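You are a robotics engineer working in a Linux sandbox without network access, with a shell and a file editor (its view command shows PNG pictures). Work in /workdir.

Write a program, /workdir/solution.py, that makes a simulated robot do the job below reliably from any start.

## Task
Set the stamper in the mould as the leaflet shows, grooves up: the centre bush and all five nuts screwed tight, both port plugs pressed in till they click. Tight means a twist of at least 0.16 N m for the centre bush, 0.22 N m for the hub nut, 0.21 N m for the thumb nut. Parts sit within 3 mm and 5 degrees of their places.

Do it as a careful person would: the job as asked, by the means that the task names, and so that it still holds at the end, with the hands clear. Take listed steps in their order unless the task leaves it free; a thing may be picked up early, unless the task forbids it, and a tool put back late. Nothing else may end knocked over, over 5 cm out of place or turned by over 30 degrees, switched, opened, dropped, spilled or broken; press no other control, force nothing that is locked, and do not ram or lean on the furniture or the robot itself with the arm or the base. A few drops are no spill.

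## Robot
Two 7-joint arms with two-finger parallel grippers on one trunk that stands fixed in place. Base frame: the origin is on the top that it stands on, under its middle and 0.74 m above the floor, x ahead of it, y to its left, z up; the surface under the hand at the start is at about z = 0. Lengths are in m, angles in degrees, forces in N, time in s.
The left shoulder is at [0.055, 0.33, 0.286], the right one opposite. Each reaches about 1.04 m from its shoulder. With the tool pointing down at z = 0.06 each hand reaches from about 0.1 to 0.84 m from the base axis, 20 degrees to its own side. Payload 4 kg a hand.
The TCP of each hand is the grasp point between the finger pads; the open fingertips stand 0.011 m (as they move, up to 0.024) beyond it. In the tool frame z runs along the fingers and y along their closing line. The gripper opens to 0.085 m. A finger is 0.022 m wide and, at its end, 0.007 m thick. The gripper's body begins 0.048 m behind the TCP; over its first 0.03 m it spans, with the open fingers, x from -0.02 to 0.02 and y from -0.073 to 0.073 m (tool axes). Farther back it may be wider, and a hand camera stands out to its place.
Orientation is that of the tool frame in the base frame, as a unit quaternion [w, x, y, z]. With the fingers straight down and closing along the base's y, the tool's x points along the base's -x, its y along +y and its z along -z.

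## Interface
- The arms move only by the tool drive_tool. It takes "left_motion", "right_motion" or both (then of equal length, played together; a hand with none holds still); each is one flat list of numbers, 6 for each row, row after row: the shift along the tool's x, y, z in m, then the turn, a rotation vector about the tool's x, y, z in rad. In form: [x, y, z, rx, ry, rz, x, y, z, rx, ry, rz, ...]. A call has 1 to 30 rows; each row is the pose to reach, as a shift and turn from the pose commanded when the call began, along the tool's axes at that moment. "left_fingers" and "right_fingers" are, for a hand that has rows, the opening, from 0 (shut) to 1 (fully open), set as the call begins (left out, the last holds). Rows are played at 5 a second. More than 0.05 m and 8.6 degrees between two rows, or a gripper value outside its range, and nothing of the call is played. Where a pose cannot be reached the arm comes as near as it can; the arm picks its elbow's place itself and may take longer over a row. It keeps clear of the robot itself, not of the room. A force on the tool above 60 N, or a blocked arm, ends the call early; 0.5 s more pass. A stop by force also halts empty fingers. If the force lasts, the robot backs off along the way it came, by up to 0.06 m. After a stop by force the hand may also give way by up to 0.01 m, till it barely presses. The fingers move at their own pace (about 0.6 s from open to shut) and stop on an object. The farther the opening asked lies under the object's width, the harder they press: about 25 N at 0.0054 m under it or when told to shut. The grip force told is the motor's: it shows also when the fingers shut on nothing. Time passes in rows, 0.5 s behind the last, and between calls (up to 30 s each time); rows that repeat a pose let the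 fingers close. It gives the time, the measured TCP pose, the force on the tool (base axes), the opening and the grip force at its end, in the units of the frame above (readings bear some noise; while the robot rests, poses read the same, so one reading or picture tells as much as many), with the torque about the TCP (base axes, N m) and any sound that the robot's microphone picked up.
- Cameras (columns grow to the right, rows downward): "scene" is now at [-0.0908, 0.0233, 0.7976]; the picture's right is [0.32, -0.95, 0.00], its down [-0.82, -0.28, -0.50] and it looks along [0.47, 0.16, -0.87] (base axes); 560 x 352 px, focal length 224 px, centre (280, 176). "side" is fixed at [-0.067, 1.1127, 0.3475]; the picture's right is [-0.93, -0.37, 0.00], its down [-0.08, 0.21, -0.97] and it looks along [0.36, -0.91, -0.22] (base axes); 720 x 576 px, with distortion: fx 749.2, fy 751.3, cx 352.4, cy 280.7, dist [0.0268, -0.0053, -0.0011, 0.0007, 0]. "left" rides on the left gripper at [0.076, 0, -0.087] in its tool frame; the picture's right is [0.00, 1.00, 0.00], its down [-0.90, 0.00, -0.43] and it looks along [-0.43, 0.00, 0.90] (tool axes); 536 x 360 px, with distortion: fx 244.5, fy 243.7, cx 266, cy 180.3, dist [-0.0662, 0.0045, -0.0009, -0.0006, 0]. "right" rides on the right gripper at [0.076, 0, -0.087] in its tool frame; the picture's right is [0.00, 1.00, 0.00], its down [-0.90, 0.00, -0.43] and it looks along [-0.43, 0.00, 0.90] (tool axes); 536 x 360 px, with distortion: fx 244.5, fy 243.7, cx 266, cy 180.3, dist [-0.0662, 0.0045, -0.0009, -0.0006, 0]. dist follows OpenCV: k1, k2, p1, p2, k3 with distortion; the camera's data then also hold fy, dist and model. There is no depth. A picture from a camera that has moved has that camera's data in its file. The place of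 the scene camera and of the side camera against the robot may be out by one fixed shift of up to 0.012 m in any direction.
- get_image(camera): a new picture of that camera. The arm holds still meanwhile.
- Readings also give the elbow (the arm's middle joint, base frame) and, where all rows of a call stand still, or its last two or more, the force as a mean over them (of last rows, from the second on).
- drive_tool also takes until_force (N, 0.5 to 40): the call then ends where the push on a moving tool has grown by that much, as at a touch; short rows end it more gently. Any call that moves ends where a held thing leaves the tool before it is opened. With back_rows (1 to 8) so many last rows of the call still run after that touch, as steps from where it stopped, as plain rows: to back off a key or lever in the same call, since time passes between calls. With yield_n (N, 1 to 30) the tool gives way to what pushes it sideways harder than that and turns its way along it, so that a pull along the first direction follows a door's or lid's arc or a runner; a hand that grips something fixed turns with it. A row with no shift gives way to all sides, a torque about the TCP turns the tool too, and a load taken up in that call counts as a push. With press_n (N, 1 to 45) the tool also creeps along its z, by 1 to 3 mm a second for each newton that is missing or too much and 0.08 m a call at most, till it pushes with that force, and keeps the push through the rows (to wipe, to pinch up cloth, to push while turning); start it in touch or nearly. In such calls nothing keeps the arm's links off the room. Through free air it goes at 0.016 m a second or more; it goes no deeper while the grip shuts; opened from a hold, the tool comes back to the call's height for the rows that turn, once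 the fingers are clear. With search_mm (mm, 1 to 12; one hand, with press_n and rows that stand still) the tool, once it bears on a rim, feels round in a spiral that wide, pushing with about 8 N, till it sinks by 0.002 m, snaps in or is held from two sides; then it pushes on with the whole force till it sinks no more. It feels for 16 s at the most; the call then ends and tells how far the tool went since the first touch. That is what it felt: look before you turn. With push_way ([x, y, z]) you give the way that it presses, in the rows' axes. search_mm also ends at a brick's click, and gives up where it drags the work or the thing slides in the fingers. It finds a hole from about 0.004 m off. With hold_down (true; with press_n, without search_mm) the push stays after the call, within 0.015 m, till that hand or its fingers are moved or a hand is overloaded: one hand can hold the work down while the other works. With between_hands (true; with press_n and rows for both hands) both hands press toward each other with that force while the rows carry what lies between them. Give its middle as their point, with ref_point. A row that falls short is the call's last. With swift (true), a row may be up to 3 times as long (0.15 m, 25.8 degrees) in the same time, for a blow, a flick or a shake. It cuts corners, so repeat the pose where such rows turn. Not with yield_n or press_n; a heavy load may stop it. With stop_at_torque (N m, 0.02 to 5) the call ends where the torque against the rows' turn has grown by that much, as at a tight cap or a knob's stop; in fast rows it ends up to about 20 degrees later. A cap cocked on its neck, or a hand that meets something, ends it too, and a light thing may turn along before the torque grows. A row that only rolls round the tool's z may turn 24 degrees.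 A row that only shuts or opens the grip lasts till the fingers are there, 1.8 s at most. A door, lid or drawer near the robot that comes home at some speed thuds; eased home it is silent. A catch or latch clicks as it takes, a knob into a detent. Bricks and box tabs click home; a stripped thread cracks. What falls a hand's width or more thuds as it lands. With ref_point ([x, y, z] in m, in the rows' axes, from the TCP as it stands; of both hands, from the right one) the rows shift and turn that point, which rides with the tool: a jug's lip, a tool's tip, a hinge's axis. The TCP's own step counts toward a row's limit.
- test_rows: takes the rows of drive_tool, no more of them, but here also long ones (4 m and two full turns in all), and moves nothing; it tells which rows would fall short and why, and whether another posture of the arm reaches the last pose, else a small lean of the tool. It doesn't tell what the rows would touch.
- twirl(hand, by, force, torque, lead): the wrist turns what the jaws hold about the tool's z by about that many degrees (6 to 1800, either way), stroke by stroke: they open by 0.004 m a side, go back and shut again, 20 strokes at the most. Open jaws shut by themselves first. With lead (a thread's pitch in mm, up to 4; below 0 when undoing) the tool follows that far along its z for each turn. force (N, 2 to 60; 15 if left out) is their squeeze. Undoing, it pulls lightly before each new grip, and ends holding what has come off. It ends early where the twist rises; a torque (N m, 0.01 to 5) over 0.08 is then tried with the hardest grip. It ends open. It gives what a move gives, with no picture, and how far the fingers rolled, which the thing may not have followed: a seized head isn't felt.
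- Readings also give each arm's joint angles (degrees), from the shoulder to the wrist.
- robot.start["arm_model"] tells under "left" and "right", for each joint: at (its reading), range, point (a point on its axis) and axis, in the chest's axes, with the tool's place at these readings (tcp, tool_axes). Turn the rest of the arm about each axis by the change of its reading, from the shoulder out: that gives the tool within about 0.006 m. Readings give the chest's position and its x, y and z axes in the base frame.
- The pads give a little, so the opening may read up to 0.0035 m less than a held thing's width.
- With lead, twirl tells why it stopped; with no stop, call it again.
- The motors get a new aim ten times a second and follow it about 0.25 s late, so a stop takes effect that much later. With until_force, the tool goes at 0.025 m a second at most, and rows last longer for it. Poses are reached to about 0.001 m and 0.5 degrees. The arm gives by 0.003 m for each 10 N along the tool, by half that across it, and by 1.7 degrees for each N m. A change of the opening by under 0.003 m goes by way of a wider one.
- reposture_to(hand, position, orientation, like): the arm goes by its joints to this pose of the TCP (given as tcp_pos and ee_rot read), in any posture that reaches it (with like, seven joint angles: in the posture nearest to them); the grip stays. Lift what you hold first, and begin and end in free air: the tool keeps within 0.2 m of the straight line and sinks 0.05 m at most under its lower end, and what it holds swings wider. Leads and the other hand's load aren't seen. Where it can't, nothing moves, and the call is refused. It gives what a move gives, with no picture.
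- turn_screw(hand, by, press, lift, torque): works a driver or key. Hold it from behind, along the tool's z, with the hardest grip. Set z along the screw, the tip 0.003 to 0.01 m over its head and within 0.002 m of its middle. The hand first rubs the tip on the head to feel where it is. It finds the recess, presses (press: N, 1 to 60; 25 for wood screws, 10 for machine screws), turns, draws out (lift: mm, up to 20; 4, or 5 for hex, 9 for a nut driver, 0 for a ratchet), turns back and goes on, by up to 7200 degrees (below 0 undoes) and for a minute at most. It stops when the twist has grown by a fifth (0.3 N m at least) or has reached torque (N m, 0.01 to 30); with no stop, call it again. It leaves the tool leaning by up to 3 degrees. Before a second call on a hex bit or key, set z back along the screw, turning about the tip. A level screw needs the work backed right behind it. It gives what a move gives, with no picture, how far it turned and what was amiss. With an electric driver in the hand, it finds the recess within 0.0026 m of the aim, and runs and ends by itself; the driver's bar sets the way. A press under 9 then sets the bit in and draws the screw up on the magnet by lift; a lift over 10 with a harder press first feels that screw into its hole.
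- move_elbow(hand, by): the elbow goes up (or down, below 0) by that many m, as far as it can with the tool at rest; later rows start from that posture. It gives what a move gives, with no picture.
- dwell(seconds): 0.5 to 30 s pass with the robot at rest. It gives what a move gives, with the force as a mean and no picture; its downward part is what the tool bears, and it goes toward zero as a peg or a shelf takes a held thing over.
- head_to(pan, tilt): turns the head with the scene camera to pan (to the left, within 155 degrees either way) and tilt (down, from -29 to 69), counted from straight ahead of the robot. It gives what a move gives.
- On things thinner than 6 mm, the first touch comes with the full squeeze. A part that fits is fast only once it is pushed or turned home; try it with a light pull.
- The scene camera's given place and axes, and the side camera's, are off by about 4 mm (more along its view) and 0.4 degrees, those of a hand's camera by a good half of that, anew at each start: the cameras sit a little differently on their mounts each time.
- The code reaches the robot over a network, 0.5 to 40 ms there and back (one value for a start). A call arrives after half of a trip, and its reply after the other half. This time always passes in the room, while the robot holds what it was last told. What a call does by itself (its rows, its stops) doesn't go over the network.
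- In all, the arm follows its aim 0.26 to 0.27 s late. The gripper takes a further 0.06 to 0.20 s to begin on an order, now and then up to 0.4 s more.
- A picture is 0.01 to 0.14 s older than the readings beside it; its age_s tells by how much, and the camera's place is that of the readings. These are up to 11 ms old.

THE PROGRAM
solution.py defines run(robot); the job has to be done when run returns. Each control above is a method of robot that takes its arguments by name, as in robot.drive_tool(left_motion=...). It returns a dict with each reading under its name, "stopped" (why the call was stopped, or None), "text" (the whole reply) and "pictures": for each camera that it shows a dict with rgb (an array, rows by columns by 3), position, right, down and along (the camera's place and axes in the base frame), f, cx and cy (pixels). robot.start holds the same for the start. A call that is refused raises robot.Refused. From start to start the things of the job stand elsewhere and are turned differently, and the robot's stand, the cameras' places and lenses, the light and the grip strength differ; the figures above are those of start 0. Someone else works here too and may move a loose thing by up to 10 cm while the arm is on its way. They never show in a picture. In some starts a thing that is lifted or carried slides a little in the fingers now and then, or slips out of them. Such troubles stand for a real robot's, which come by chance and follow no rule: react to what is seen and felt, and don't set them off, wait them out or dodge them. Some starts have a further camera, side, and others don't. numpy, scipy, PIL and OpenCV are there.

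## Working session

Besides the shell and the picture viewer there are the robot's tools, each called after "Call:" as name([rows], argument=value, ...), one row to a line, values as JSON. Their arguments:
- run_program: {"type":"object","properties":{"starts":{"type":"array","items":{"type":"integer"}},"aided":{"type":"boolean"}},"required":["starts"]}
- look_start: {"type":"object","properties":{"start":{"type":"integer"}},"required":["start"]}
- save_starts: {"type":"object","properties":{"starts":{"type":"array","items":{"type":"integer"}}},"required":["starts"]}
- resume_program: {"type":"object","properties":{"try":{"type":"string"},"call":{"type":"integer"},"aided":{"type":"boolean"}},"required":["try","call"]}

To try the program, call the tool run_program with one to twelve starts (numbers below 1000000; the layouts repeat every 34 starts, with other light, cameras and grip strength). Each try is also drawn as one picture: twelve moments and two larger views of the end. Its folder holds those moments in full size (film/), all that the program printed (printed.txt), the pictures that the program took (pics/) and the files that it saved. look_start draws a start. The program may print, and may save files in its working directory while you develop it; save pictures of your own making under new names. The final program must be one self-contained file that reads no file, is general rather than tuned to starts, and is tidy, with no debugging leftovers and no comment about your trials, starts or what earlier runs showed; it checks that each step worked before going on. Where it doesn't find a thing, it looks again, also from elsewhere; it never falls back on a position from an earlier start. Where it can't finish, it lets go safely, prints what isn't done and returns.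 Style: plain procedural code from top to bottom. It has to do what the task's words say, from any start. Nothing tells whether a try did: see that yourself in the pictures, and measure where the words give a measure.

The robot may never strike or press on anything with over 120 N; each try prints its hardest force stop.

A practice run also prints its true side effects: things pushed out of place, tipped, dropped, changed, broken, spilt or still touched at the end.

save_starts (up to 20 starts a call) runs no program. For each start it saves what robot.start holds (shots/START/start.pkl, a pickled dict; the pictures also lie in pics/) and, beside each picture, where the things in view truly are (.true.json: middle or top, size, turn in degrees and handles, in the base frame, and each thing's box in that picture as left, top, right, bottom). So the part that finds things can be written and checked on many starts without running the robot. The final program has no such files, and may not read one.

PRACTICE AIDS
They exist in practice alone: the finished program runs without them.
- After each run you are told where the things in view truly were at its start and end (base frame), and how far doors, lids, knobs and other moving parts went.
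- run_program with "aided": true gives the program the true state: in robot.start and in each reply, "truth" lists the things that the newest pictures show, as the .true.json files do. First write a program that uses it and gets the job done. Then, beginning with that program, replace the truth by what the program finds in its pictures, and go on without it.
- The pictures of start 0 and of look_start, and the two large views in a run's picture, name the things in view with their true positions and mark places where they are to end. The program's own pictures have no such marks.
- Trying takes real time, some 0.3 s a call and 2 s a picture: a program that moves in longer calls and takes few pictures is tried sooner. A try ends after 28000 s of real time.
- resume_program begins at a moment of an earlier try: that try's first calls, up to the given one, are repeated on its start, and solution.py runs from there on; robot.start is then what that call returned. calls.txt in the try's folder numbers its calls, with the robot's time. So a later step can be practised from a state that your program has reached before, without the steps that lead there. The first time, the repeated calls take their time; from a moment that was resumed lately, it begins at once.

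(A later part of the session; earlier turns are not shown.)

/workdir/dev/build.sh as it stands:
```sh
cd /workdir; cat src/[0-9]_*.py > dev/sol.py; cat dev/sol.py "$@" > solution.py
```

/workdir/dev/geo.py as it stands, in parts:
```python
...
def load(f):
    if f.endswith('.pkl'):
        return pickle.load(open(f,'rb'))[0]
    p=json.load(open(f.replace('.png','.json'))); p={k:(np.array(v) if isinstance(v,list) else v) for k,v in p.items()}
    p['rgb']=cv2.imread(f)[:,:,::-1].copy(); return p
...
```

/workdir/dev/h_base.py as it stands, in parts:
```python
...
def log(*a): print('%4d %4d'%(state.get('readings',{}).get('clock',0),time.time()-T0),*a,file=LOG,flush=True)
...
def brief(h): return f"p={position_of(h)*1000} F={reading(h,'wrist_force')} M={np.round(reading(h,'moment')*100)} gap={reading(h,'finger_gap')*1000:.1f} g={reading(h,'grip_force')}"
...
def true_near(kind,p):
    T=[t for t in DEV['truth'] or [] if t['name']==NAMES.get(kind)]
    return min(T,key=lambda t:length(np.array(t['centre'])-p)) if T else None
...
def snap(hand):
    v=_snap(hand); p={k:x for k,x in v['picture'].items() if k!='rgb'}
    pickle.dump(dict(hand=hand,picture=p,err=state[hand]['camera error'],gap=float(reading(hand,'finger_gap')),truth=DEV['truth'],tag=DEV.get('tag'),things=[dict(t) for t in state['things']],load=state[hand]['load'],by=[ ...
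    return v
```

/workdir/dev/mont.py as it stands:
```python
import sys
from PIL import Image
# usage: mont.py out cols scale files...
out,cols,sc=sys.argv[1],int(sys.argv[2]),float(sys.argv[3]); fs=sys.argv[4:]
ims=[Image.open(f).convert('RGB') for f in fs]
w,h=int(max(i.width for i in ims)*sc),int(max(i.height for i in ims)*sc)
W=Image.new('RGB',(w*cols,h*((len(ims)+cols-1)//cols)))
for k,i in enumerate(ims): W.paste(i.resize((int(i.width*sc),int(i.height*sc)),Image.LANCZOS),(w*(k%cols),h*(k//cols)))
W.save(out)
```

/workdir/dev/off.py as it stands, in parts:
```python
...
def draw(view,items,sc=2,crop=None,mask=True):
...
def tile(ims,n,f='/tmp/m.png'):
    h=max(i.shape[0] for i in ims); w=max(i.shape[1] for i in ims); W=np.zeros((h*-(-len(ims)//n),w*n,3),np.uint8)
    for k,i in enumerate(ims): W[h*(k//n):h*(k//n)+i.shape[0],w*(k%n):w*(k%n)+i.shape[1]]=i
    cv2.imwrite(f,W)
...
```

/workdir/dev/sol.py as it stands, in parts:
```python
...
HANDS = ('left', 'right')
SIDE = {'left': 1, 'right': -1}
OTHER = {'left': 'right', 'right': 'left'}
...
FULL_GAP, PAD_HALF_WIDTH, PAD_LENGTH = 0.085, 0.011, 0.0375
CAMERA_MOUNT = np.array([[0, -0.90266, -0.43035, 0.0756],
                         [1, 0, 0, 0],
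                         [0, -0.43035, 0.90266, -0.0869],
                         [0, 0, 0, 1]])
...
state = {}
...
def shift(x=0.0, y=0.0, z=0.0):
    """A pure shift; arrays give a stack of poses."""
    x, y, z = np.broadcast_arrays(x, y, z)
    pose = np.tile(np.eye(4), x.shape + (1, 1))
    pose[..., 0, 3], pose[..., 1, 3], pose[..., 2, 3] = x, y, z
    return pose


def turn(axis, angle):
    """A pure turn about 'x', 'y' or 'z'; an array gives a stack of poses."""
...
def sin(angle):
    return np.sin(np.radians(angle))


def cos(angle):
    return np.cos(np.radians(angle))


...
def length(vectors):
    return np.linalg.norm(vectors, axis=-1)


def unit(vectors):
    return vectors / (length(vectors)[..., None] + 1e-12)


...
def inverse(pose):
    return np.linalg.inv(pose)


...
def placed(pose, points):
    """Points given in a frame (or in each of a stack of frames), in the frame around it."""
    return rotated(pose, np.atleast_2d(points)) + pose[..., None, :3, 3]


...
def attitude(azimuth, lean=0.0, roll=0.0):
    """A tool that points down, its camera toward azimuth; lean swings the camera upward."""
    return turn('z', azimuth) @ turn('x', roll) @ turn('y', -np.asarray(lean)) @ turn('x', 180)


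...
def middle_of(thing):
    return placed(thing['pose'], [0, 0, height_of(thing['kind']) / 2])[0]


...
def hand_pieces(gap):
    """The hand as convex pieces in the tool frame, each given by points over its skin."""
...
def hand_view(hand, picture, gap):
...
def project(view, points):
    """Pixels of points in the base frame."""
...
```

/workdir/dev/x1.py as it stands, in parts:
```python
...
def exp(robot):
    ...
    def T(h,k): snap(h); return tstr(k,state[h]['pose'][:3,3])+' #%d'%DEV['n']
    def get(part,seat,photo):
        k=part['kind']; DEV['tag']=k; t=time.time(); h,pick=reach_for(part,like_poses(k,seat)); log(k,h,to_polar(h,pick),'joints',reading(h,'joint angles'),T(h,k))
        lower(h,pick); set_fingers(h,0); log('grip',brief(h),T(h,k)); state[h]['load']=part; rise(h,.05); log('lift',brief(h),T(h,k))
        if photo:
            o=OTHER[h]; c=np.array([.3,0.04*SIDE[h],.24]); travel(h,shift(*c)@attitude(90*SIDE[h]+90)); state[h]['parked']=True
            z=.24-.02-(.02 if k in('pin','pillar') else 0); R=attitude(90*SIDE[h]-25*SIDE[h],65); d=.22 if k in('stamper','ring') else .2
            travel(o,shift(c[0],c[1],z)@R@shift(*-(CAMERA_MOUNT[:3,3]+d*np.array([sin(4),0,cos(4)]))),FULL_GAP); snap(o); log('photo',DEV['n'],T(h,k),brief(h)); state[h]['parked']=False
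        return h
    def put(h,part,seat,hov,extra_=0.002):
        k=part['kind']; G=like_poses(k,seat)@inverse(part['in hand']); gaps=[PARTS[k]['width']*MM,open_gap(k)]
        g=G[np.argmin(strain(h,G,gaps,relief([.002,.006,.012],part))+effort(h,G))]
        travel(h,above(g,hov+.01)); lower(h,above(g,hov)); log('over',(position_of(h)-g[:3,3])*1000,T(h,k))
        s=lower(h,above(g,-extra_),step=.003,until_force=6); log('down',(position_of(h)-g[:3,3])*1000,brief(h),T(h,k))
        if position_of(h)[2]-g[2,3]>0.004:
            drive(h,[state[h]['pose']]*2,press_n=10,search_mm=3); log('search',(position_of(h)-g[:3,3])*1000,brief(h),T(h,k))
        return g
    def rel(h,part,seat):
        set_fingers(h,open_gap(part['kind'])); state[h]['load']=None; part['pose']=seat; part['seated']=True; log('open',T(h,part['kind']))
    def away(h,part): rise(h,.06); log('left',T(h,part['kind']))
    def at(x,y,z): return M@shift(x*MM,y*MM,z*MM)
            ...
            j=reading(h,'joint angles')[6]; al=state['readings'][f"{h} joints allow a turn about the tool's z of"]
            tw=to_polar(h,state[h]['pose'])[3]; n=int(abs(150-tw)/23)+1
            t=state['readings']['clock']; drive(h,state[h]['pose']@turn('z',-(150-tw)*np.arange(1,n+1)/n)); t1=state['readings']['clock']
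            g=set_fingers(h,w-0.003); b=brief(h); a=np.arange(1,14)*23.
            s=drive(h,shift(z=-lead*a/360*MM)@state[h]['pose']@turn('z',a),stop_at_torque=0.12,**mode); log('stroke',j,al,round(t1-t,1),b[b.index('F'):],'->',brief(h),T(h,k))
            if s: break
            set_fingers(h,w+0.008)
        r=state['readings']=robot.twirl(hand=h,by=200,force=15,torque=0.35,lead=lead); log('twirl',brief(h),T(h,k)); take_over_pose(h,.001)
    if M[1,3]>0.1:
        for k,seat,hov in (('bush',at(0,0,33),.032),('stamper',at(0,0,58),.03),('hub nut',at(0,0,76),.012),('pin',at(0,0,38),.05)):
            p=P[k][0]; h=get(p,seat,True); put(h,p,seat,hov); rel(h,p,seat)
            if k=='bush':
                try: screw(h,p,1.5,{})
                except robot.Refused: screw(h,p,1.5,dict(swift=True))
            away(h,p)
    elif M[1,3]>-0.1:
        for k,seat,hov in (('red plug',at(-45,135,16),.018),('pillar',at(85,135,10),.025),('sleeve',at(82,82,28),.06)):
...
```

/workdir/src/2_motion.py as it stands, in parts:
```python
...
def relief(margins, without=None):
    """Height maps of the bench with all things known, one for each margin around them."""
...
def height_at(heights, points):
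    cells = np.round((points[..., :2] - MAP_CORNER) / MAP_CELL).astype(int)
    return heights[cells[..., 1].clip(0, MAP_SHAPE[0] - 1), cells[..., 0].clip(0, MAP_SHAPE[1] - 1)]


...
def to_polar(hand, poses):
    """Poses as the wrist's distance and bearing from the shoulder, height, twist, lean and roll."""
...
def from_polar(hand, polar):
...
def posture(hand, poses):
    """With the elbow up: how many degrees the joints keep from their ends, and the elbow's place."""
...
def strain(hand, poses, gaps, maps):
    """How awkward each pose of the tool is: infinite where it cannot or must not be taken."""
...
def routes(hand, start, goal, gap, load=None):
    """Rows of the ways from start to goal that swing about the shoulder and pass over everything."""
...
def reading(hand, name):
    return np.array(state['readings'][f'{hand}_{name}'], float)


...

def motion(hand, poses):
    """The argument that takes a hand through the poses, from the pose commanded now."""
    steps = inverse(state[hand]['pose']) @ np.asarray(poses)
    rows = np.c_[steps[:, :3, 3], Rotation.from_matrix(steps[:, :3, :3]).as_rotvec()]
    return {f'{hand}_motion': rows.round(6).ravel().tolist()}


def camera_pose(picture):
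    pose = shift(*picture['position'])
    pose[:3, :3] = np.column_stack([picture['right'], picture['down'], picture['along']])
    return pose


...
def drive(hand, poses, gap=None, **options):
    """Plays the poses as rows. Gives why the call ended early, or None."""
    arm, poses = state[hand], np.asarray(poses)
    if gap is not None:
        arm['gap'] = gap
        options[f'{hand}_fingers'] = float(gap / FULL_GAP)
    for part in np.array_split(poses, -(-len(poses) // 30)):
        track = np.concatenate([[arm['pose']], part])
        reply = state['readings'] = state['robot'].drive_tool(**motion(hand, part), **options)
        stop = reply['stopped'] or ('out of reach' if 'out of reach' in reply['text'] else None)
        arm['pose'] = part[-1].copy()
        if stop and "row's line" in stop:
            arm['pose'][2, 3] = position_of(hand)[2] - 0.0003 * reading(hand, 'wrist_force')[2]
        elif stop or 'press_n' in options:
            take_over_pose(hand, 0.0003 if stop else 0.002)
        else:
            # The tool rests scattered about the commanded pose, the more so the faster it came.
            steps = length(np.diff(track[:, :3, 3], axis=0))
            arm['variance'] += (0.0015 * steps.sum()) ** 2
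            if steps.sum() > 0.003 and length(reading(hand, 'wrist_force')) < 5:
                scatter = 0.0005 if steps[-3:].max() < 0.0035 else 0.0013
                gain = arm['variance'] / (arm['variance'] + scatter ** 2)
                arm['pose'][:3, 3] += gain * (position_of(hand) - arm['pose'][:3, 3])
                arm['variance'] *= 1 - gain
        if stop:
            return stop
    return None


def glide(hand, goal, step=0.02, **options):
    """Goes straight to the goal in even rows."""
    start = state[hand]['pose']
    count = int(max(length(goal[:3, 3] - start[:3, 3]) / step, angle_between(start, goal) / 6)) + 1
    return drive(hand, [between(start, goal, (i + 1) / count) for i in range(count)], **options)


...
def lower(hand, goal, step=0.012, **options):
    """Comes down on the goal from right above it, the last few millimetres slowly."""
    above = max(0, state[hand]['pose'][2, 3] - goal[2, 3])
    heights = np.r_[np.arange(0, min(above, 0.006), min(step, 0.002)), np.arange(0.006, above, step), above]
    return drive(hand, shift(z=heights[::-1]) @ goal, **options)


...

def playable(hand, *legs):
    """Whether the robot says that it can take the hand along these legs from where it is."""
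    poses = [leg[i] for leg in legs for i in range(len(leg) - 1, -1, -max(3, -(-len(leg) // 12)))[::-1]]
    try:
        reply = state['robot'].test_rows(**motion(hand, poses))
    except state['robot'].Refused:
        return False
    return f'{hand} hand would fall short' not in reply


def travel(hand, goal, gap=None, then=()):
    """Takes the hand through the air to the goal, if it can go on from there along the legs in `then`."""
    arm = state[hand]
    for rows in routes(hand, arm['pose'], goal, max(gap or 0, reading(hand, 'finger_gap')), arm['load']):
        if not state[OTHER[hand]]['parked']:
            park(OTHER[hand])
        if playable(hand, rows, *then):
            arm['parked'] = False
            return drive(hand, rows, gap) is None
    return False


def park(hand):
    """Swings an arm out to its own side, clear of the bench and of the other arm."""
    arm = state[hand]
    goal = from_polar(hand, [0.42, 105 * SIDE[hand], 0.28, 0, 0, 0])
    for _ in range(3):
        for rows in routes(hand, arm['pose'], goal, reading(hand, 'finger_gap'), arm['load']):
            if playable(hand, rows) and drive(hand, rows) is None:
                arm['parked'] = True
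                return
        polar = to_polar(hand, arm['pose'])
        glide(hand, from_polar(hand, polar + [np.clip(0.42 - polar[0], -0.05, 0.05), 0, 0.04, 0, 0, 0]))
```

```bash
cd /workdir; f(){ grep -v -E 'test:|OOR' runs/015_start$1/log.txt | cut -c1-260; }; f 2 | tail -n +22; echo; f 1 | tail -n +2; echo; f 7 | tail -n +2
```

```text
 119  164 photo 140 T=[306.  39. 218.] yaw -23.0 tilt 8 #141 p=[301.3  39.6 239.6] F=[ 0.  -0.7 -1.2] M=[0. 1. 1.] gap=26.1 g=39.4
 123  170 over [ 0.2 -1.1  9.6] T=[444. -89.  95.] yaw -17.0 tilt 1 #145
 123  173    ! #146 stopped in row 5 (left hand): TOUCH
 125  173 down [-0.4 -0.2  5.6] p=[442.  -87.1 112.7] F=[ 0.5 -0.8  0.4] M=[ 1.  2. -3.] gap=26.1 g=39.8 T=[443. -88.  91.] yaw -17.0 tilt 1 #147
 125  186    ! #148 the left went: [-0.0026, -0.0002, -0.0044] | stopped in row 2 (left hand): SANK =M
 135  188 search [-2.9 -0.4  1.4] p=[439.5 -87.3 108.5] F=[ 0.5 -1.1  1.6] M=[-4.  0.  1.] gap=26.1 g=40.0 T=[441. -88.  87.] yaw -17.0 tilt 0 #150
 136  189 open T=[441. -88.  87.] yaw -17.0 tilt 0 #152
 142  198    ! #155 stopped in row 13 (left hand): the held thing left the tool =M
 146  200 stroke 126.9 [80.0, -340.0] 5.0 F=[ 3.8 -1.   0.2] M=[ -4. -12.  -5.] gap=27.7 g=10.8 -> p=[439.4 -87.8 107.6] F=[-1.2 -0.3  0.5] M=[-5.  5. -1.] gap=26.1 g=5.0 T=[441. -88.  86.] yaw 81.0 tilt 0 #157
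 146  221    ! #158 fingers rolled: 200.0 | strokes: 2
 165  221 twirl p=[442.1 -87.2 107.2] F=[-0.3 -0.1 -0.8] M=[ 1.  2. -2.] gap=39.8 g=0.0 T=[441. -88.  85.] yaw -119.0 tilt 0 #159
 167  224 left T=[441. -88.  85.] yaw -119.0 tilt 0 #162
 167  224 {'get_image': [47, 28.728676319122314], 'test_rows': [56, 39.24353575706482], 'drive_tool': [58, 133.70133256912231], 'twirl': [1, 20.82924771308899]}

 463 3755 False [360.7  25.    0. ] tilt 0.0 yaw -0.4
 542 4312 red plug left [   0.7  -69.8    0.  -146.2  -24.    -0. ] joints [ 61.7  83.7 -84.7  20.8 100.4  77.6 132. ] T=[ 414. -421.   17.] yaw -57.0 tilt 0 #3437
 545 4314 grip p=[ 411.6 -417.2   41.6] F=[-0.7 -0.3  0.4] M=[-1. -2.  0.] gap=21.3 g=34.3 T=[ 415. -420.   17.] yaw -58.0 tilt 0 #3440
 547 4316 lift p=[ 411.8 -417.2   92.6] F=[ 0.2 -0.1  0. ] M=[ 0. -3.  1.] gap=21.3 g=35.1 T=[ 415. -420.   68.] yaw -58.0 tilt 0 #3442
 554 4337 photo 3482 T=[ 416. -420.   68.] yaw -58.0 tilt 0 #3483 p=[ 412.1 -417.    92.4] F=[ 0.   0.3 -0.4] M=[-2.  1. -2.] gap=21.3 g=34.6
 562 4348 over [ 0.5  0.5 17.1] T=[317. 160.  50.] yaw 35.0 tilt 0 #3499
 562 4350    ! #3500 stopped in row 5 (left hand): TOUCH
 564 4350 down [-0.7  0.8 12.2] p=[313.2 156.9  69.7] F=[0.1 0.1 0.5] M=[ 2.  4. -3.] gap=21.3 g=34.7 T=[315. 161.  45.] yaw 35.0 tilt 0 #3501
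 564 4355    ! #3502 the left went: [-0.0005, 0.0051, -0.0095] | stopped in row 2 (left hand): SANK =M
 570 4356 search [-1.3  5.8  2.6] p=[312.6 161.9  60.1] F=[-1.2  0.6  0.3] M=[-4.  6.  6.] gap=21.3 g=35.0 T=[314. 165.  35.] yaw 35.0 tilt 2 #3504
 570 4357    ! #3505 heard: snap
 572 4358 press 15 [-1.   5.8 -1.4] p=[312.9 161.9  56.1] F=[-6.2 -2.7 13.9] M=[-4. 13.  0.] gap=21.3 g=34.5 T=[314. 165.  31.] yaw 35.0 tilt 2 #3507
 573 4361 press 22 [-1.   5.8 -1.5] p=[312.9 161.9  56. ] F=[-9.4 -5.1 21.3] M=[ 4. 15.  1.] gap=21.3 g=35.2 T=[314. 165.  31.] yaw 35.0 tilt 2 #3510
 575 4363 press 30 [-1.   5.8 -1.6] p=[312.9 161.9  55.9] F=[-9.3 -5.9 26. ] M=[4. 7. 7.] gap=21.3 g=34.7 T=[314. 165.  31.] yaw 35.0 tilt 2 #3513
 577 4365 pull [-0.8  6.2 -1.3] p=[313.1 162.3  56.2] F=[-5.4 -8.7  1.5] M=[-22.  12.   2.] gap=21.3 g=34.7 T=[314. 165.  31.] yaw 35.0 tilt 3 #3515
 579 4367 open T=[314. 165.  31.] yaw 35.0 tilt 2 #3517
 581 4368 left T=[314. 165.  31.] yaw 35.0 tilt 2 #3519
 586 4376 pillar left [  0.3  37.4   0.1 -85.4   0.   -0. ] joints [ -91.2   64.6 -109.4  132.5   58.9   86.     3.1] T=[259. 482.  53.] yaw 81.0 tilt 0 #3534
 590 4378 grip p=[259.9 482.1  76.9] F=[-0.3  1.   0. ] M=[ 1. -1.  2.] gap=20.9 g=35.4 T=[259. 483.  53.] yaw 81.0 tilt 0 #3537
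 591 4380 lift p=[259.  483.  126.5] F=[ 0.2  0.2 -2.9] M=[-1.  5.  2.] gap=20.9 g=35.0 T=[258. 484. 102.] yaw 81.0 tilt 0 #3539
 599 4401 photo 3579 T=[259. 483. 102.] yaw 81.0 tilt 0 #3580 p=[259.2 482.8 126.3] F=[-0.2  0.4 -2.6] M=[-2. -4.  5.] gap=20.9 g=35.1
 606 4410 over [ 1.6 -0.1 23.1] T=[448. 160.  80.] yaw 24.0 tilt 0 #3596
 606 4411    ! #3597 stopped in row 6 (left hand): TOUCH
 608 4412 down [ 0.1 -0.5 16.2] p=[446.7 158.8  97.1] F=[ 0.7  0.2 -2.6] M=[ 0. -3. -1.] gap=20.9 g=34.6 T=[446. 160.  73.] yaw 24.0 tilt 0 #3598
 608 4424    ! #3599 the left went: [-0.0051, 0.0012, -0.0001]
 625 4425 search [-5.2  0.7 16.1] p=[441.4 160.   97. ] F=[ 0.2 -2.5  4.7] M=[-14.   0.  -1.] gap=20.9 g=34.8 T=[442. 161.  73.] yaw 25.0 tilt 3 #3601
 627 4427 open T=[429. 259.  11.] yaw 131.0 tilt 90 #3603
 629 4428 left T=[432. 255.  11.] yaw 129.0 tilt 90 #3605
 635 4437 sleeve left [  0.2  22.1   0.1 -34.1 -16.   -0. ] joints [-75.7  49.  -84.4 136.5  51.8  72.  -33. ] T=[201. 441.  42.] yaw 81.0 tilt 0 #3620
 638 4439 grip p=[207.2 442.8  66.7] F=[-0.8 -4.1  0.9] M=[-12.   4.   2.] gap=18.2 g=35.1 T=[202. 444.  42.] yaw 81.0 tilt 2 #3623
 639 4441 lift p=[208.2 443.3 117.1] F=[ 0.1  0.5 -1.2] M=[-1.  3.  0.] gap=18.2 g=34.7 T=[203. 444.  92.] yaw 81.0 tilt 1 #3625
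 647 4452 photo 3640 T=[291.  38. 211.] yaw -87.0 tilt 17 #3641 p=[292.9  37.9 236.1] F=[-0.2  0.6 -0.2] M=[ 1. -2.  3.] gap=18.2 g=34.5
 653 4462 over [-3.9 -2.8 57.7] T=[440. 104.  99.] yaw -60.0 tilt 2 #3657
 653 4463    ! #3658 stopped in row 5 (left hand): TOUCH
 655 4464 down [-0.7 -2.7 56.4] p=[439.5 102.1 122.8] F=[-0.3  0.1  1.5] M=[-1. -4.  1.] gap=18.2 g=35.3 T=[444. 105.  98.] yaw -60.0 tilt 2 #3659
 655 4477    ! #3660 the left went: [0.0017, 0.0008, 0.0]
 672 4478 search [ 0.9 -1.8 56.4] p=[441.1 103.  122.8] F=[ 1.5 -0.7  7.9] M=[ 2. -7.  0.] gap=18.2 g=34.7 T=[445. 105.  98.] yaw -59.0 tilt 1 #3662
 674 4479 open T=[445. 106.  92.] yaw -67.0 tilt 30 #3664
 676 4481 left T=[445. 106.  92.] yaw -67.0 tilt 30 #3666
 676 4481 {'get_image': [723, 407.6731286048889], 'test_rows': [2223, 3647.13067984581], 'drive_tool': [720, 390.59738779067993]}

  56  123 True [359.2 230.3   0. ] tilt 0.0 yaw -0.1
  69  134 bush left [   0.2   30.2    0.1 -114.2    0.    -0. ] joints [ -4.7   9.2  29.2 138.6  -7.7  34.  124.1] T=[249. 476.  53.] yaw 88.0 tilt 0 #127
  72  137 grip p=[262.9 448.2  83.2] F=[ 0.  -0.4  0. ] M=[-2.  0.  0.] gap=0.1 g=35.5 T=[249. 476.  53.] yaw 88.0 tilt 0 #130
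  74  140 lift p=[263.8 448.5 133.9] F=[ 0.2 -0.4 -0.3] M=[ 2.  1. -2.] gap=0.1 g=35.3 T=[249. 476.  53.] yaw 88.0 tilt 0 #132
  78  144 photo 135 T=[249. 476.  53.] yaw 88.0 tilt 0 #136 p=[297.8  40.4 240.8] F=[-0.3  0.2 -0.5] M=[-5.  3.  2.] gap=0.1 g=35.3
  81  148 over [-0.   0.9 31.7] T=[249. 476.  53.] yaw 88.0 tilt 0 #140
  85  152 down [-0.5 -0.3 -2.3] p=[358.7 230.   87.8] F=[-1.1 -0.4  0.1] M=[ 0. -2. -2.] gap=0.1 g=35.4 T=[249. 476.  53.] yaw 88.0 tilt 0 #142
  86  154 open T=[249. 476.  53.] yaw 88.0 tilt 0 #144
  95  161 stroke 133.7 [120.0, -360.0] 4.5 F=[-0.2 -0.2  0.9] M=[-4. -1.  0.] gap=19.1 g=0.1 -> p=[359.7 230.   87.3] F=[0.8 0.7 0.4] M=[-2.  3.  1.] gap=19.1 g=0.0 T=[249. 476.  53.] yaw 88.0 tilt 0 #148
 106  170 stroke 83.9 [110.0, -360.0] 4.4 F=[-0.1 -0.7 -0.1] M=[ 4.  0. -1.] gap=18.6 g=0.1 -> p=[359.1 230.3  85.8] F=[-0.3 -0.7 -0.7] M=[ 6. -2.  1.] gap=18.6 g=0.0 T=[249. 476.  53.] yaw 88.0 tilt 0 #153
 117  180 stroke 82.8 [110.0, -360.0] 4.5 F=[-0.2  0.1  0.2] M=[-1. -1.  2.] gap=18.6 g=0.1 -> p=[359.5 229.1  84. ] F=[ 0.1 -0.3 -0.1] M=[-1. -1.  4.] gap=18.6 g=0.1 T=[249. 476.  53.] yaw 88.0 tilt 0 #158
 127  190 stroke 84.0 [100.0, -360.0] 4.5 F=[0.2 0.7 0.4] M=[ 0. -3.  3.] gap=18.8 g=0.1 -> p=[359.  229.5  83.9] F=[-0.6  0.2 -0.3] M=[1. 1. 1.] gap=18.8 g=0.1 T=[249. 476.  53.] yaw 88.0 tilt 0 #163
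 138  198 stroke 83.5 [100.0, -360.0] 4.3 F=[-0.1 -0.4  0.2] M=[ 0. -2. -1.] gap=18.8 g=0.1 -> p=[359.5 229.6  82.9] F=[ 0.2 -0.8 -0.2] M=[-1.  4.  1.] gap=18.8 g=0.0 T=[249. 476.  53.] yaw 88.0 tilt 0 #168
 149  206 stroke 87.2 [100.0, -360.0] 4.4 F=[ 0.1 -0.7  0.1] M=[ 1. -1. -1.] gap=18.9 g=0.1 -> p=[359.7 229.7  81.9] F=[-1.   1.6  5.1] M=[11. -2.  2.] gap=19.1 g=1.8 T=[249. 476.  53.] yaw 88.0 tilt 0 #173
 163  219 stroke 83.9 [100.0, -360.0] 4.4 F=[0.5 0.2 4.2] M=[2. 4. 0.] gap=17.9 g=0.1 -> p=[357.8 228.   82. ] F=[-3.6 -0.8  6.6] M=[ 2. 10. -2.] gap=17.9 g=0.2 T=[249. 476.  53.] yaw 88.0 tilt 0 #178
 177  231 stroke 83.6 [110.0, -360.0] 4.3 F=[-0.7  1.7  6.8] M=[1. 2. 2.] gap=15.8 g=0.1 -> p=[357.7 228.1  81.9] F=[-1.9 -1.3 12.9] M=[2. 9. 6.] gap=18.5 g=0.1 T=[249. 476.  53.] yaw 88.0 tilt 0 #183
 183  237    ! #187 stopped in row 3 (left hand): the torque grew by the amount asked =M
 184  239 stroke 81.3 [110.0, -360.0] 4.3 F=[-1.1  0.7 11.5] M=[ 6. 14. -3.] gap=19.1 g=3.3 -> p=[359.5 228.4  82.1] F=[ 0.8 -0.3 -0.7] M=[ 2. -5.  1.] gap=18.5 g=0.1 T=[249. 476.  53.] yaw 88.0 tilt 0 #189
 184  241    ! #190 fingers rolled: 0.0 | strokes: 0 | stopped: the jaws are shut, and hold nothing
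 187  241 twirl p=[359.1 228.3  81.9] F=[ 0.8  0.9 -0.6] M=[-4.  0. -1.] gap=0.2 g=31.4 T=[249. 476.  53.] yaw 88.0 tilt 0 #191
 188  244 left T=[249. 476.  53.] yaw 88.0 tilt 0 #194
 191  247 stamper left [  0.4  26.5   0.1 117.5   0.   -0. ] joints [  4.9  35.2  46.5 110.9 -33.9  48.8 -84.2] T=[429. 514.  51.] yaw 91.0 tilt 0 #197
 195  251 grip p=[428.  513.1  69.9] F=[ 0.2 -0.2  0.5] M=[ 1. -1. -1.] gap=35.8 g=43.7 T=[428. 513.  51.] yaw 91.0 tilt 0 #200
 196  254 lift p=[428.2 514.  118.9] F=[ 0.8 -0.7 -1.1] M=[2. 2. 1.] gap=35.8 g=43.5 T=[429. 514. 100.] yaw 91.0 tilt 0 #202
 196  259 photo 206 T=[428. 514.  99.] yaw 91.0 tilt 0 #207 p=[428.2 514.  118.9] F=[ 0.8 -0.7 -1.1] M=[2. 2. 1.] gap=35.8 g=43.5
 201  265 over [-0.  -1.  30.8] T=[359. 228.  97.] yaw 48.0 tilt 0 #211
 204  269 down [ 0.7  0.4 -1. ] p=[359.9 230.7  84. ] F=[-0.1 -0.2  3.2] M=[ 18. -28.  -2.] gap=35.8 g=43.8 T=[360. 230.  65.] yaw 48.0 tilt 0 #213
 206  271 open T=[360. 230.  65.] yaw 48.0 tilt 0 #215
 208  274 left T=[360. 230.  65.] yaw 48.0 tilt 0 #217
 212  278 hub nut left [  0.4 -69.9   0.1  69.9   0.   -0. ] joints [ 75.1  26.1   7.3 120.6  -6.3  33.6 -63.4] T=[184.  -9.  33.] yaw 93.0 tilt 0 #220
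 216  282 grip p=[185.   -9.3  53.1] F=[-0.3  0.  -0.2] M=[-4.  1. -1.] gap=40.1 g=43.4 T=[184.  -9.  33.] yaw 93.0 tilt 0 #223
 217  284 lift p=[185.5  -9.6 101.8] F=[-0.3 -0.5  0. ] M=[ 6. -3. -2.] gap=40.1 g=43.2 T=[185.  -9.  82.] yaw 93.0 tilt 0 #225
 223  292 photo 228 T=[301.  42. 218.] yaw -86.0 tilt 1 #229 p=[300.9  41.8 238.3] F=[-0.3  0.  -0.5] M=[1. 1. 3.] gap=40.1 g=43.4
 227  299 over [-0.4 -0.4 11.3] T=[359. 230.  93.] yaw -60.0 tilt 1 #233
 228  303 down [-0.2  0.4 -2.7] p=[359.  230.7  98.9] F=[ 0.   0.4 -1.1] M=[-2.  0. -4.] gap=40.1 g=43.6 T=[359. 231.  79.] yaw -60.0 tilt 1 #235
 229  304 open T=[359. 231.  78.] yaw -60.0 tilt 0 #237
 231  306 left T=[359. 231.  78.] yaw -60.0 tilt 0 #239
 231  306 Traceback (most recent call last):
  File "solution.py", line 1001, in run
    try: exp(Spy(robot))
         ~~~^^^^^^^^^^^^
  File "solution.py", line 1045, in exp
    p=P[k][0]; h=get(p,seat,True); put(h,p,seat,hov); rel(h,p,seat)
                 ~~~^^^^^^^^^^^^^
  File "solution.py", line 1013, in get
    k=part['kind']; DEV['tag']=k; t=time.time(); h,pick=reach_for(part,like_poses(k,seat)); log(k,h,to_polar(h,pick),'joints',reading(h,'joint angles'),T(h,k))
                                                                                                    ~~~~~~~~^^^^^^^^
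  File "solution.py", line 267, in to_polar
    wrist = poses[..., :3, 3] - WRIST_TO_TCP * poses[..., :3, 2] - state[hand]['shoulder']
            ~~~~~^^^^^^^^^^^^
TypeError: 'NoneType' object is not subscriptable

 231  306 {'get_image': [57, 36.94371438026428], 'test_rows': [84, 79.70151996612549], 'drive_tool': [97, 184.88481974601746], 'twirl': [1, 2.0718839168548584]}
```

```bash
cd /workdir
ls runs/015_start2/pics | grep -E '^(115|140).*png'; python3 dev/mont.py /tmp/m.png 2 1.5 runs/015_start2/pics/{115,140}_*.png runs/015_start7/pics/{135,228}_*.png
```

```text
Traceback (most recent call last):
  File "/workdir/dev/mont.py", line 5, in <module>
    ims=[Image.open(f).convert('RGB') for f in fs]
         ~~~~~~~~~~^^^
FileNotFoundError: [Errno 2] No such file or directory: 'runs/015_start2/pics/115_*.png'
```

View /tmp/m.png

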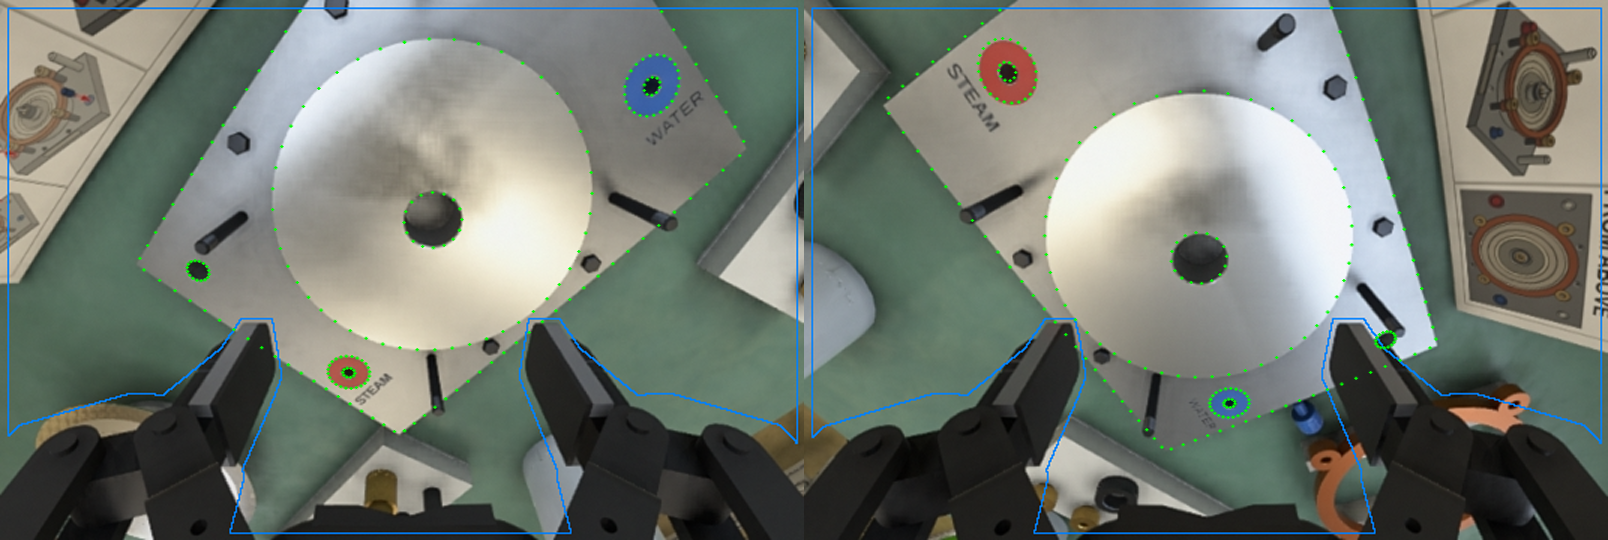

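```bash
cd /workdir; ls runs/015_start2/pics | grep png | tr '\n' ' '; ls runs/015_start2 | tr '\n' ' '; sed -n 113,117p runs/015_start2/calls.txt; ls runs/015_start1/pics | wc -l; du -sh runs; df -h . | tail -1
```

```text
000_left.png 000_right.png 000_scene.png 000_side.png 001_left.png 002_right.png 028_scene.png 042_right.png 045_left.png 050_right.png 054_right.png 059_right.png 062_left.png 066_right.png 070_right.png 075_right.png 078_left.png 086_right.png 089_right.png 093_right.png 096_right.png 100_right.png 102_right.png 107_right.png 109_right.png 111_right.png 114_right.png 117_right.png 121_right.png 123_right.png 127_left.png 128_right.png 132_right.png 135_right.png 137_right.png 139_right.png 148_left.png 151_left.png 153_left.png 157_right.png 158_left.png 162_left.png 164_left.png 167_left.png 168_left.png 170_left.png 175_left.png 176_left.png 179_left.png 180_left.png 182_left.png calls.txt film film.png log.txt pics printed.txt solution.py v0043.pkl v0059.pkl v0074.pkl v0080.pkl v0083.pkl v0086.pkl v0089.pkl v0092.pkl v0094.pkl v0098.pkl v0100.pkl v0102.pkl v0104.pkl v0107.pkl v0110.pkl v0112.pkl v0115.pkl v0116.pkl v0120.pkl v0122.pkl v0124.pkl v0126.pkl v0132.pkl v0135.pkl v0137.pkl v0140.pkl v0141.pkl v0145.pkl v0147.pkl v0150.pkl v0152.pkl v0157.pkl v0159.pkl v0162.pkl 113 77.7 s test_rows
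114 83.7 s drive_tool
115 83.7 s get_image
116 83.8 s get_image
117 83.8 s test_rows
1454
960M	runs
/dev/vda        252G  2.5G   79G   4% /
```

```bash
cd /workdir; python3 - <<'E'
import pickle,glob,json,numpy as np
for d in glob.glob('runs/015_*'):
    J=[(json.load(open(f))['position'],f) for f in sorted(glob.glob(d+'/pics/*.json'))]; X=np.array([j[0] for j in J])
    for f in glob.glob(d+'/v*.pkl'):
        v=pickle.load(open(f,'rb')); g=J[np.argmin(np.linalg.norm(X-v['picture']['position'],axis=1))][1]
        v['png']=np.fromfile(g.replace('.json','.png'),np.uint8); pickle.dump(v,open(f,'wb'))
E
rm -rf runs/015_start1/pics
sed -i "s/pickle.dump(dict(hand=hand,picture=p,/pickle.dump(dict(hand=hand,picture=p,png=cv2.imencode('.png',v['picture']['rgb'][...,::-1])[1],/" dev/h_base.py
cat >> dev/off.py <<'E'
def lv(f,things=True):
    d=pickle.load(open(f,'rb')); d['picture']['rgb']=cv2.imdecode(d['png'],1)[...,::-1].copy(); state[d['hand']]['camera error']=d['err']
    if things: state['things']=d['things']; state['mould']=d['things'][0]
    v=hand_view(d['hand'],d['picture'],d['gap']); v['d']=d; return v
E
cd dev; python3 - <<'E'
from off import *
ims=[]
for s,n in ((2,115),(2,140),(7,135),(7,228)):
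    v=lv(f'../runs/015_start{s}/v{n:04d}.pkl'); w=lv(f'../runs/015_start{s}/v{n+1:04d}.pkl'); im=draw(v,[],1.6,mask=False)
    for p in hand_pieces(w['d']['gap']): cv2.polylines(im,[cv2.convexHull((project(v,placed(w['tool'],p))*1.6).astype(np.int32))],True,(0,255,0))
    ims.append(im)
tile(ims,2)
E
```

```text
(no output)
```

View /tmp/m.png

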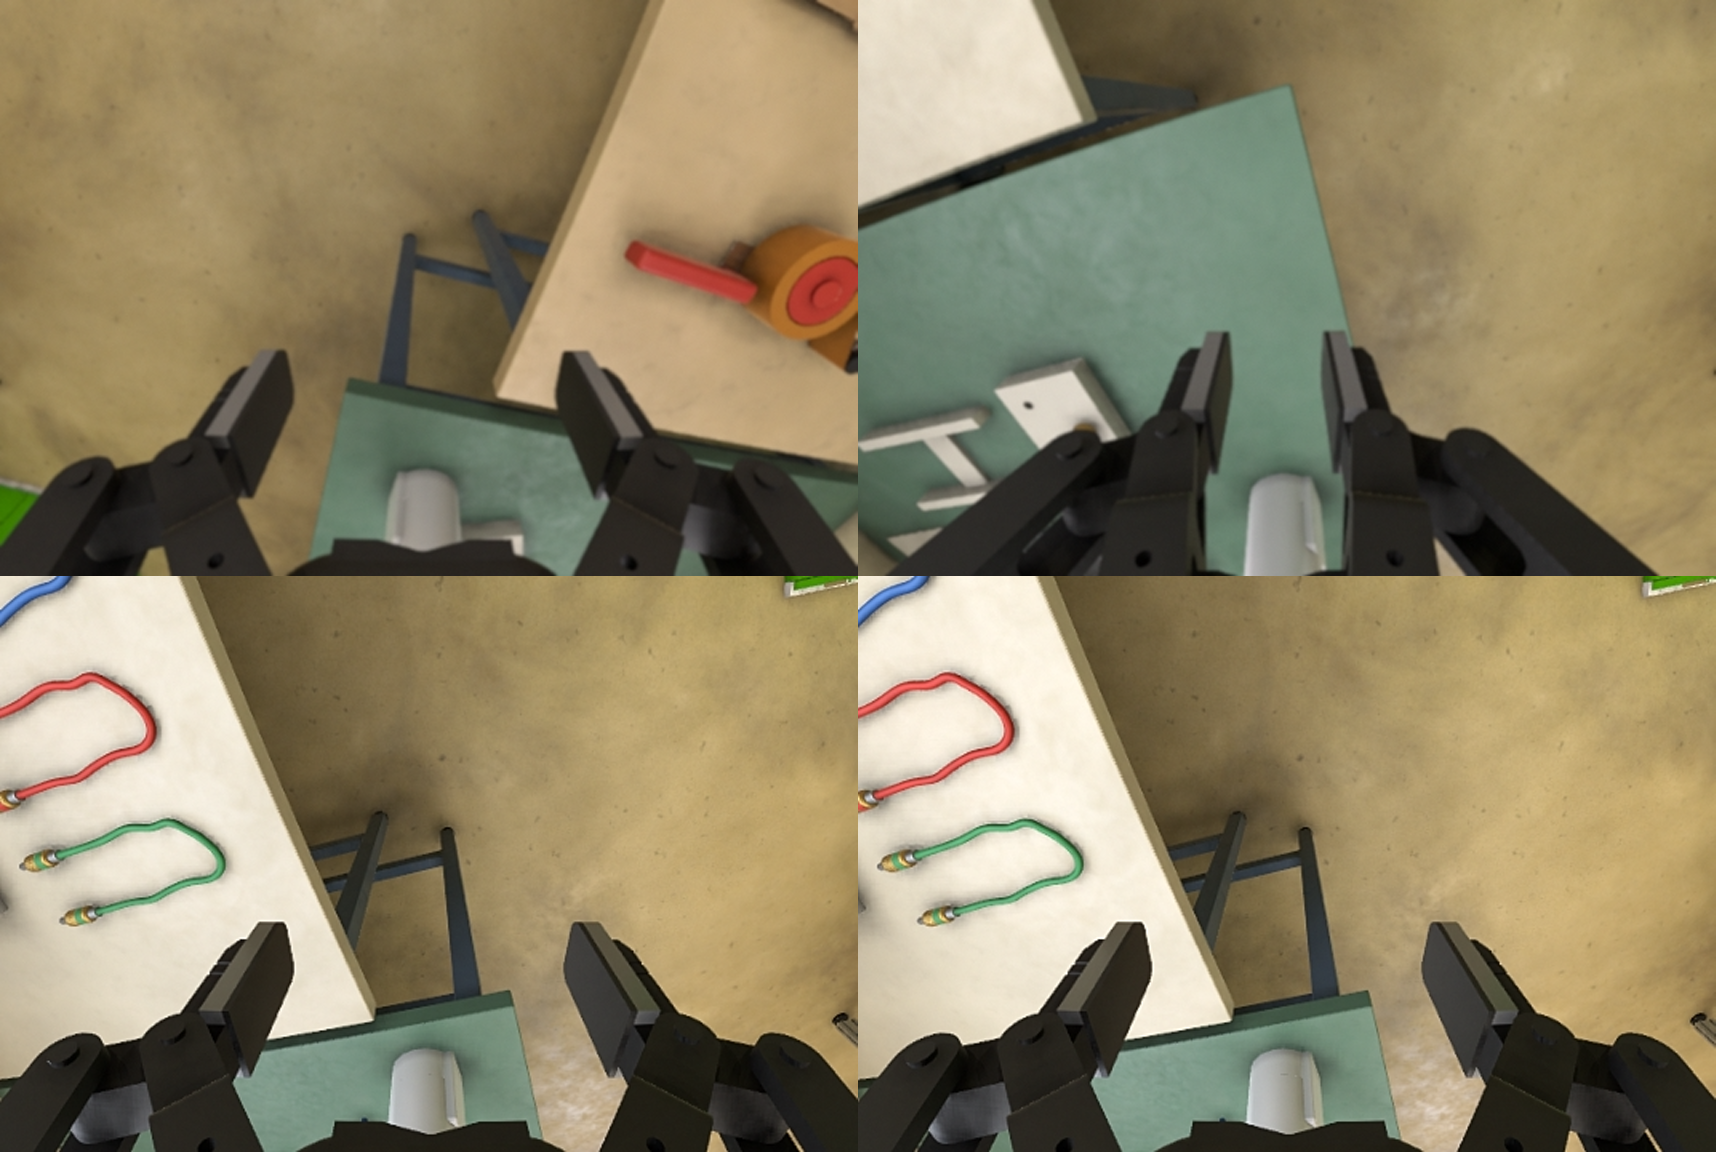

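```bash
cd /workdir && python3 - <<'E'
s=open('src/2_motion.py').read()
a=s.index('def motion('); b=s.index('def camera_pose(')
s=s[:a]+'''def as_rows(hand, poses):
    """The rows that take a hand through the poses, from the pose commanded now."""
    steps = inverse(state[hand]['pose']) @ np.asarray(poses)
    return np.c_[steps[:, :3, 3], Rotation.from_matrix(steps[:, :3, :3]).as_rotvec()]


def motion(hand, rows):
    return {f'{hand}_motion': rows.round(6).ravel().tolist()}


'''+s[b:]
s=s.replace("drive_tool(**motion(hand, part), **options)","drive_tool(**motion(hand, as_rows(hand, part)), **options)")
a=s.index('def playable(')
s=s[:a]+'''def playable(hand, *legs):
    """Whether the robot says that it can take the hand along these legs from where it is."""
    rows = as_rows(hand, [pose for leg in legs for pose in leg[::-max(3, -(-len(leg) // 12))][::-1]])
    # The test takes turns at face value: they have to run on past half a turn, and end before a full one.
    for i in range(1, len(rows)):
        onward = rows[i, 3:] - 2 * np.pi * unit(rows[i, 3:])
        if length(onward - rows[i - 1, 3:]) < length(rows[i, 3:] - rows[i - 1, 3:]):
            rows[i, 3:] = onward
    rows = rows[np.maximum.accumulate(length(rows[:, 3:])) < 5.2]
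    try:
        reply = state['robot'].test_rows(**motion(hand, rows))
    except state['robot'].Refused:
        return False
    return f'{hand} hand would fall short' not in reply


def keep_elbow_up(hand):
    """Lifts an elbow that has sunk to one side while the hand turned."""
    _, elbows = posture(hand, state[hand]['pose'][None])
    if length(elbows[0] - reading(hand, 'elbow')) > 0.2:
        state['readings'] = state['robot'].move_elbow(hand=hand, by=float(elbows[0, 2] - reading(hand, 'elbow')[2]))


def travel(hand, goal, gap=None, then=()):
    """Takes the hand through the air to the goal, if it can go on from there along the legs in `then`."""
    arm = state[hand]
    for rows in routes(hand, arm['pose'], goal, max(gap or 0, reading(hand, 'finger_gap')), arm['load']):
        if not state[OTHER[hand]]['parked']:
            park(OTHER[hand])
        keep_elbow_up(hand)
        if playable(hand, rows, *then):
            arm['parked'] = False
            return drive(hand, rows, gap) is None
        if then and playable(hand, rows):
            break
    return False


def park(hand):
    """Swings an arm out to its own side, clear of the bench and of the other arm."""
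    arm = state[hand]
    goal = from_polar(hand, [0.42, 100 * SIDE[hand], 0.25, 0, 0, 0])
    for _ in range(3):
        keep_elbow_up(hand)
        for rows in routes(hand, arm['pose'], goal, reading(hand, 'finger_gap'), arm['load']):
            if playable(hand, rows):
                arm['parked'] = drive(hand, rows) is None
                break
        if arm['parked']:
            return
        polar = to_polar(hand, arm['pose'])
        glide(hand, from_polar(hand, polar + [np.clip(0.42 - polar[0], -0.04, 0.04), 0, 0.03, 0, 0, 0]))
    raise RuntimeError(f'the {hand} arm cannot be moved out of the way')
'''
open('src/2_motion.py','w').write(s)
s=open('dev/h_base.py').read()
s=s.replace("            t=time.time()\n","            t=time.time()\n            if t-T0>DEV.get('limit',400): raise TimeoutError('dev limit')\n")
open('dev/h_base.py','w').write(s)
s=open('dev/x1.py').read()
a=s.index("            o=OTHER[h]"); b=s.index("        return h\n")
s=s[:a]+'''            o=OTHER[h]; c=np.array([.36,0.12*SIDE[h],.22]); z=c[2]-.02-(.02 if k in('pin',) else 0); d=.26 if k in('stamper','ring') else .19
            A=90*SIDE[h]-SIDE[h]*np.arange(0,60,10); Q=shift(c[0],c[1],z)@attitude(A+180,-65)@shift(*-(CAMERA_MOUNT[:3,3]+d*np.array([-sin(25),0,cos(25)]))); st=strain(o,Q,[.085],relief([.02],part)); i=np.argmin(st); log(st)
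            travel(h,shift(*c)@attitude(A[i]+(0 if k!='ring' else 0))); state[h]['parked']=True
            log(travel(o,Q[i],FULL_GAP)); snap(o); log('photo',DEV['n'],T(h,k),brief(h))
            if k in('hub nut','sleeve'):
                glide(o,state[o]['pose']@shift(z=-.06)); glide(h,state[h]['pose']@turn('z',-90*np.sign(-to_polar(h,state[h]['pose'])[3]))); snap(o); log('photo2',DEV['n'],T(h,k))
            state[h]['parked']=False
'''+s[b:]
a=s.index("    if M[1,3]>0.1:")
s=s[:a]+'''    key=round(P['stamper'][0]['pose'][0,3]*1000)
    J={421:[('red plug',at(-45,135,16),.018),('pillar',at(85,135,10),.025)],434:[('bush',at(0,0,33),.032),('pin',at(0,0,45),.05)],484:[('sleeve',at(82,82,28),.06),('thumb nut',at(82,-82,79),.009)],482:[('hub nut',at(0,50,58),.012),('stamper',at(0,0,72),.01)]}
    for k,seat,hov in J[key]:
        p=P[k][0]; h=get(p,seat,True); put(h,p,seat,hov); rel(h,p,seat); away(h,p)
'''
s=s.replace("        lower(h,pick); set","        d=np.array(true_near(k,middle_of(part))['centre'])-middle_of(part); pick=shift(d[0],d[1])@pick; log('moved',d*1000)\n        lower(h,pick); set")
open('dev/x1.py','w').write(s)
E
sh dev/build.sh dev/h_base.py dev/x1.py; cd dev; python3 - <<'E'
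from off import *
state['mould']['pose']=shift(.36,.03)
for h in HANDS:
    o=OTHER[h]; c=np.array([.36,0.12*SIDE[h],.22]); z=.2; d=.19
    A=90*SIDE[h]-SIDE[h]*np.arange(0,60,10); Q=shift(c[0],c[1],z)@attitude(A+180,-65)@shift(*-(CAMERA_MOUNT[:3,3]+d*np.array([-sin(25),0,cos(25)]))); st=strain(o,Q,[.085],relief([.02])); i=np.argmin(st); print(st,Q[i]@CAMERA_MOUNT[:,2],len(list(routes(o,state[o]['pose'],Q[i],.085))),len(list(routes(h,state[h]['pose'],shift(*c)@attitude(A[i]),.03))))
E
```

```text
[5.09  inf  inf  inf  inf  inf] [0.   1.   0.01 0.  ] 3 3
[5.09  inf  inf  inf  inf  inf] [ 0.   -1.    0.01  0.  ] 3 3
```

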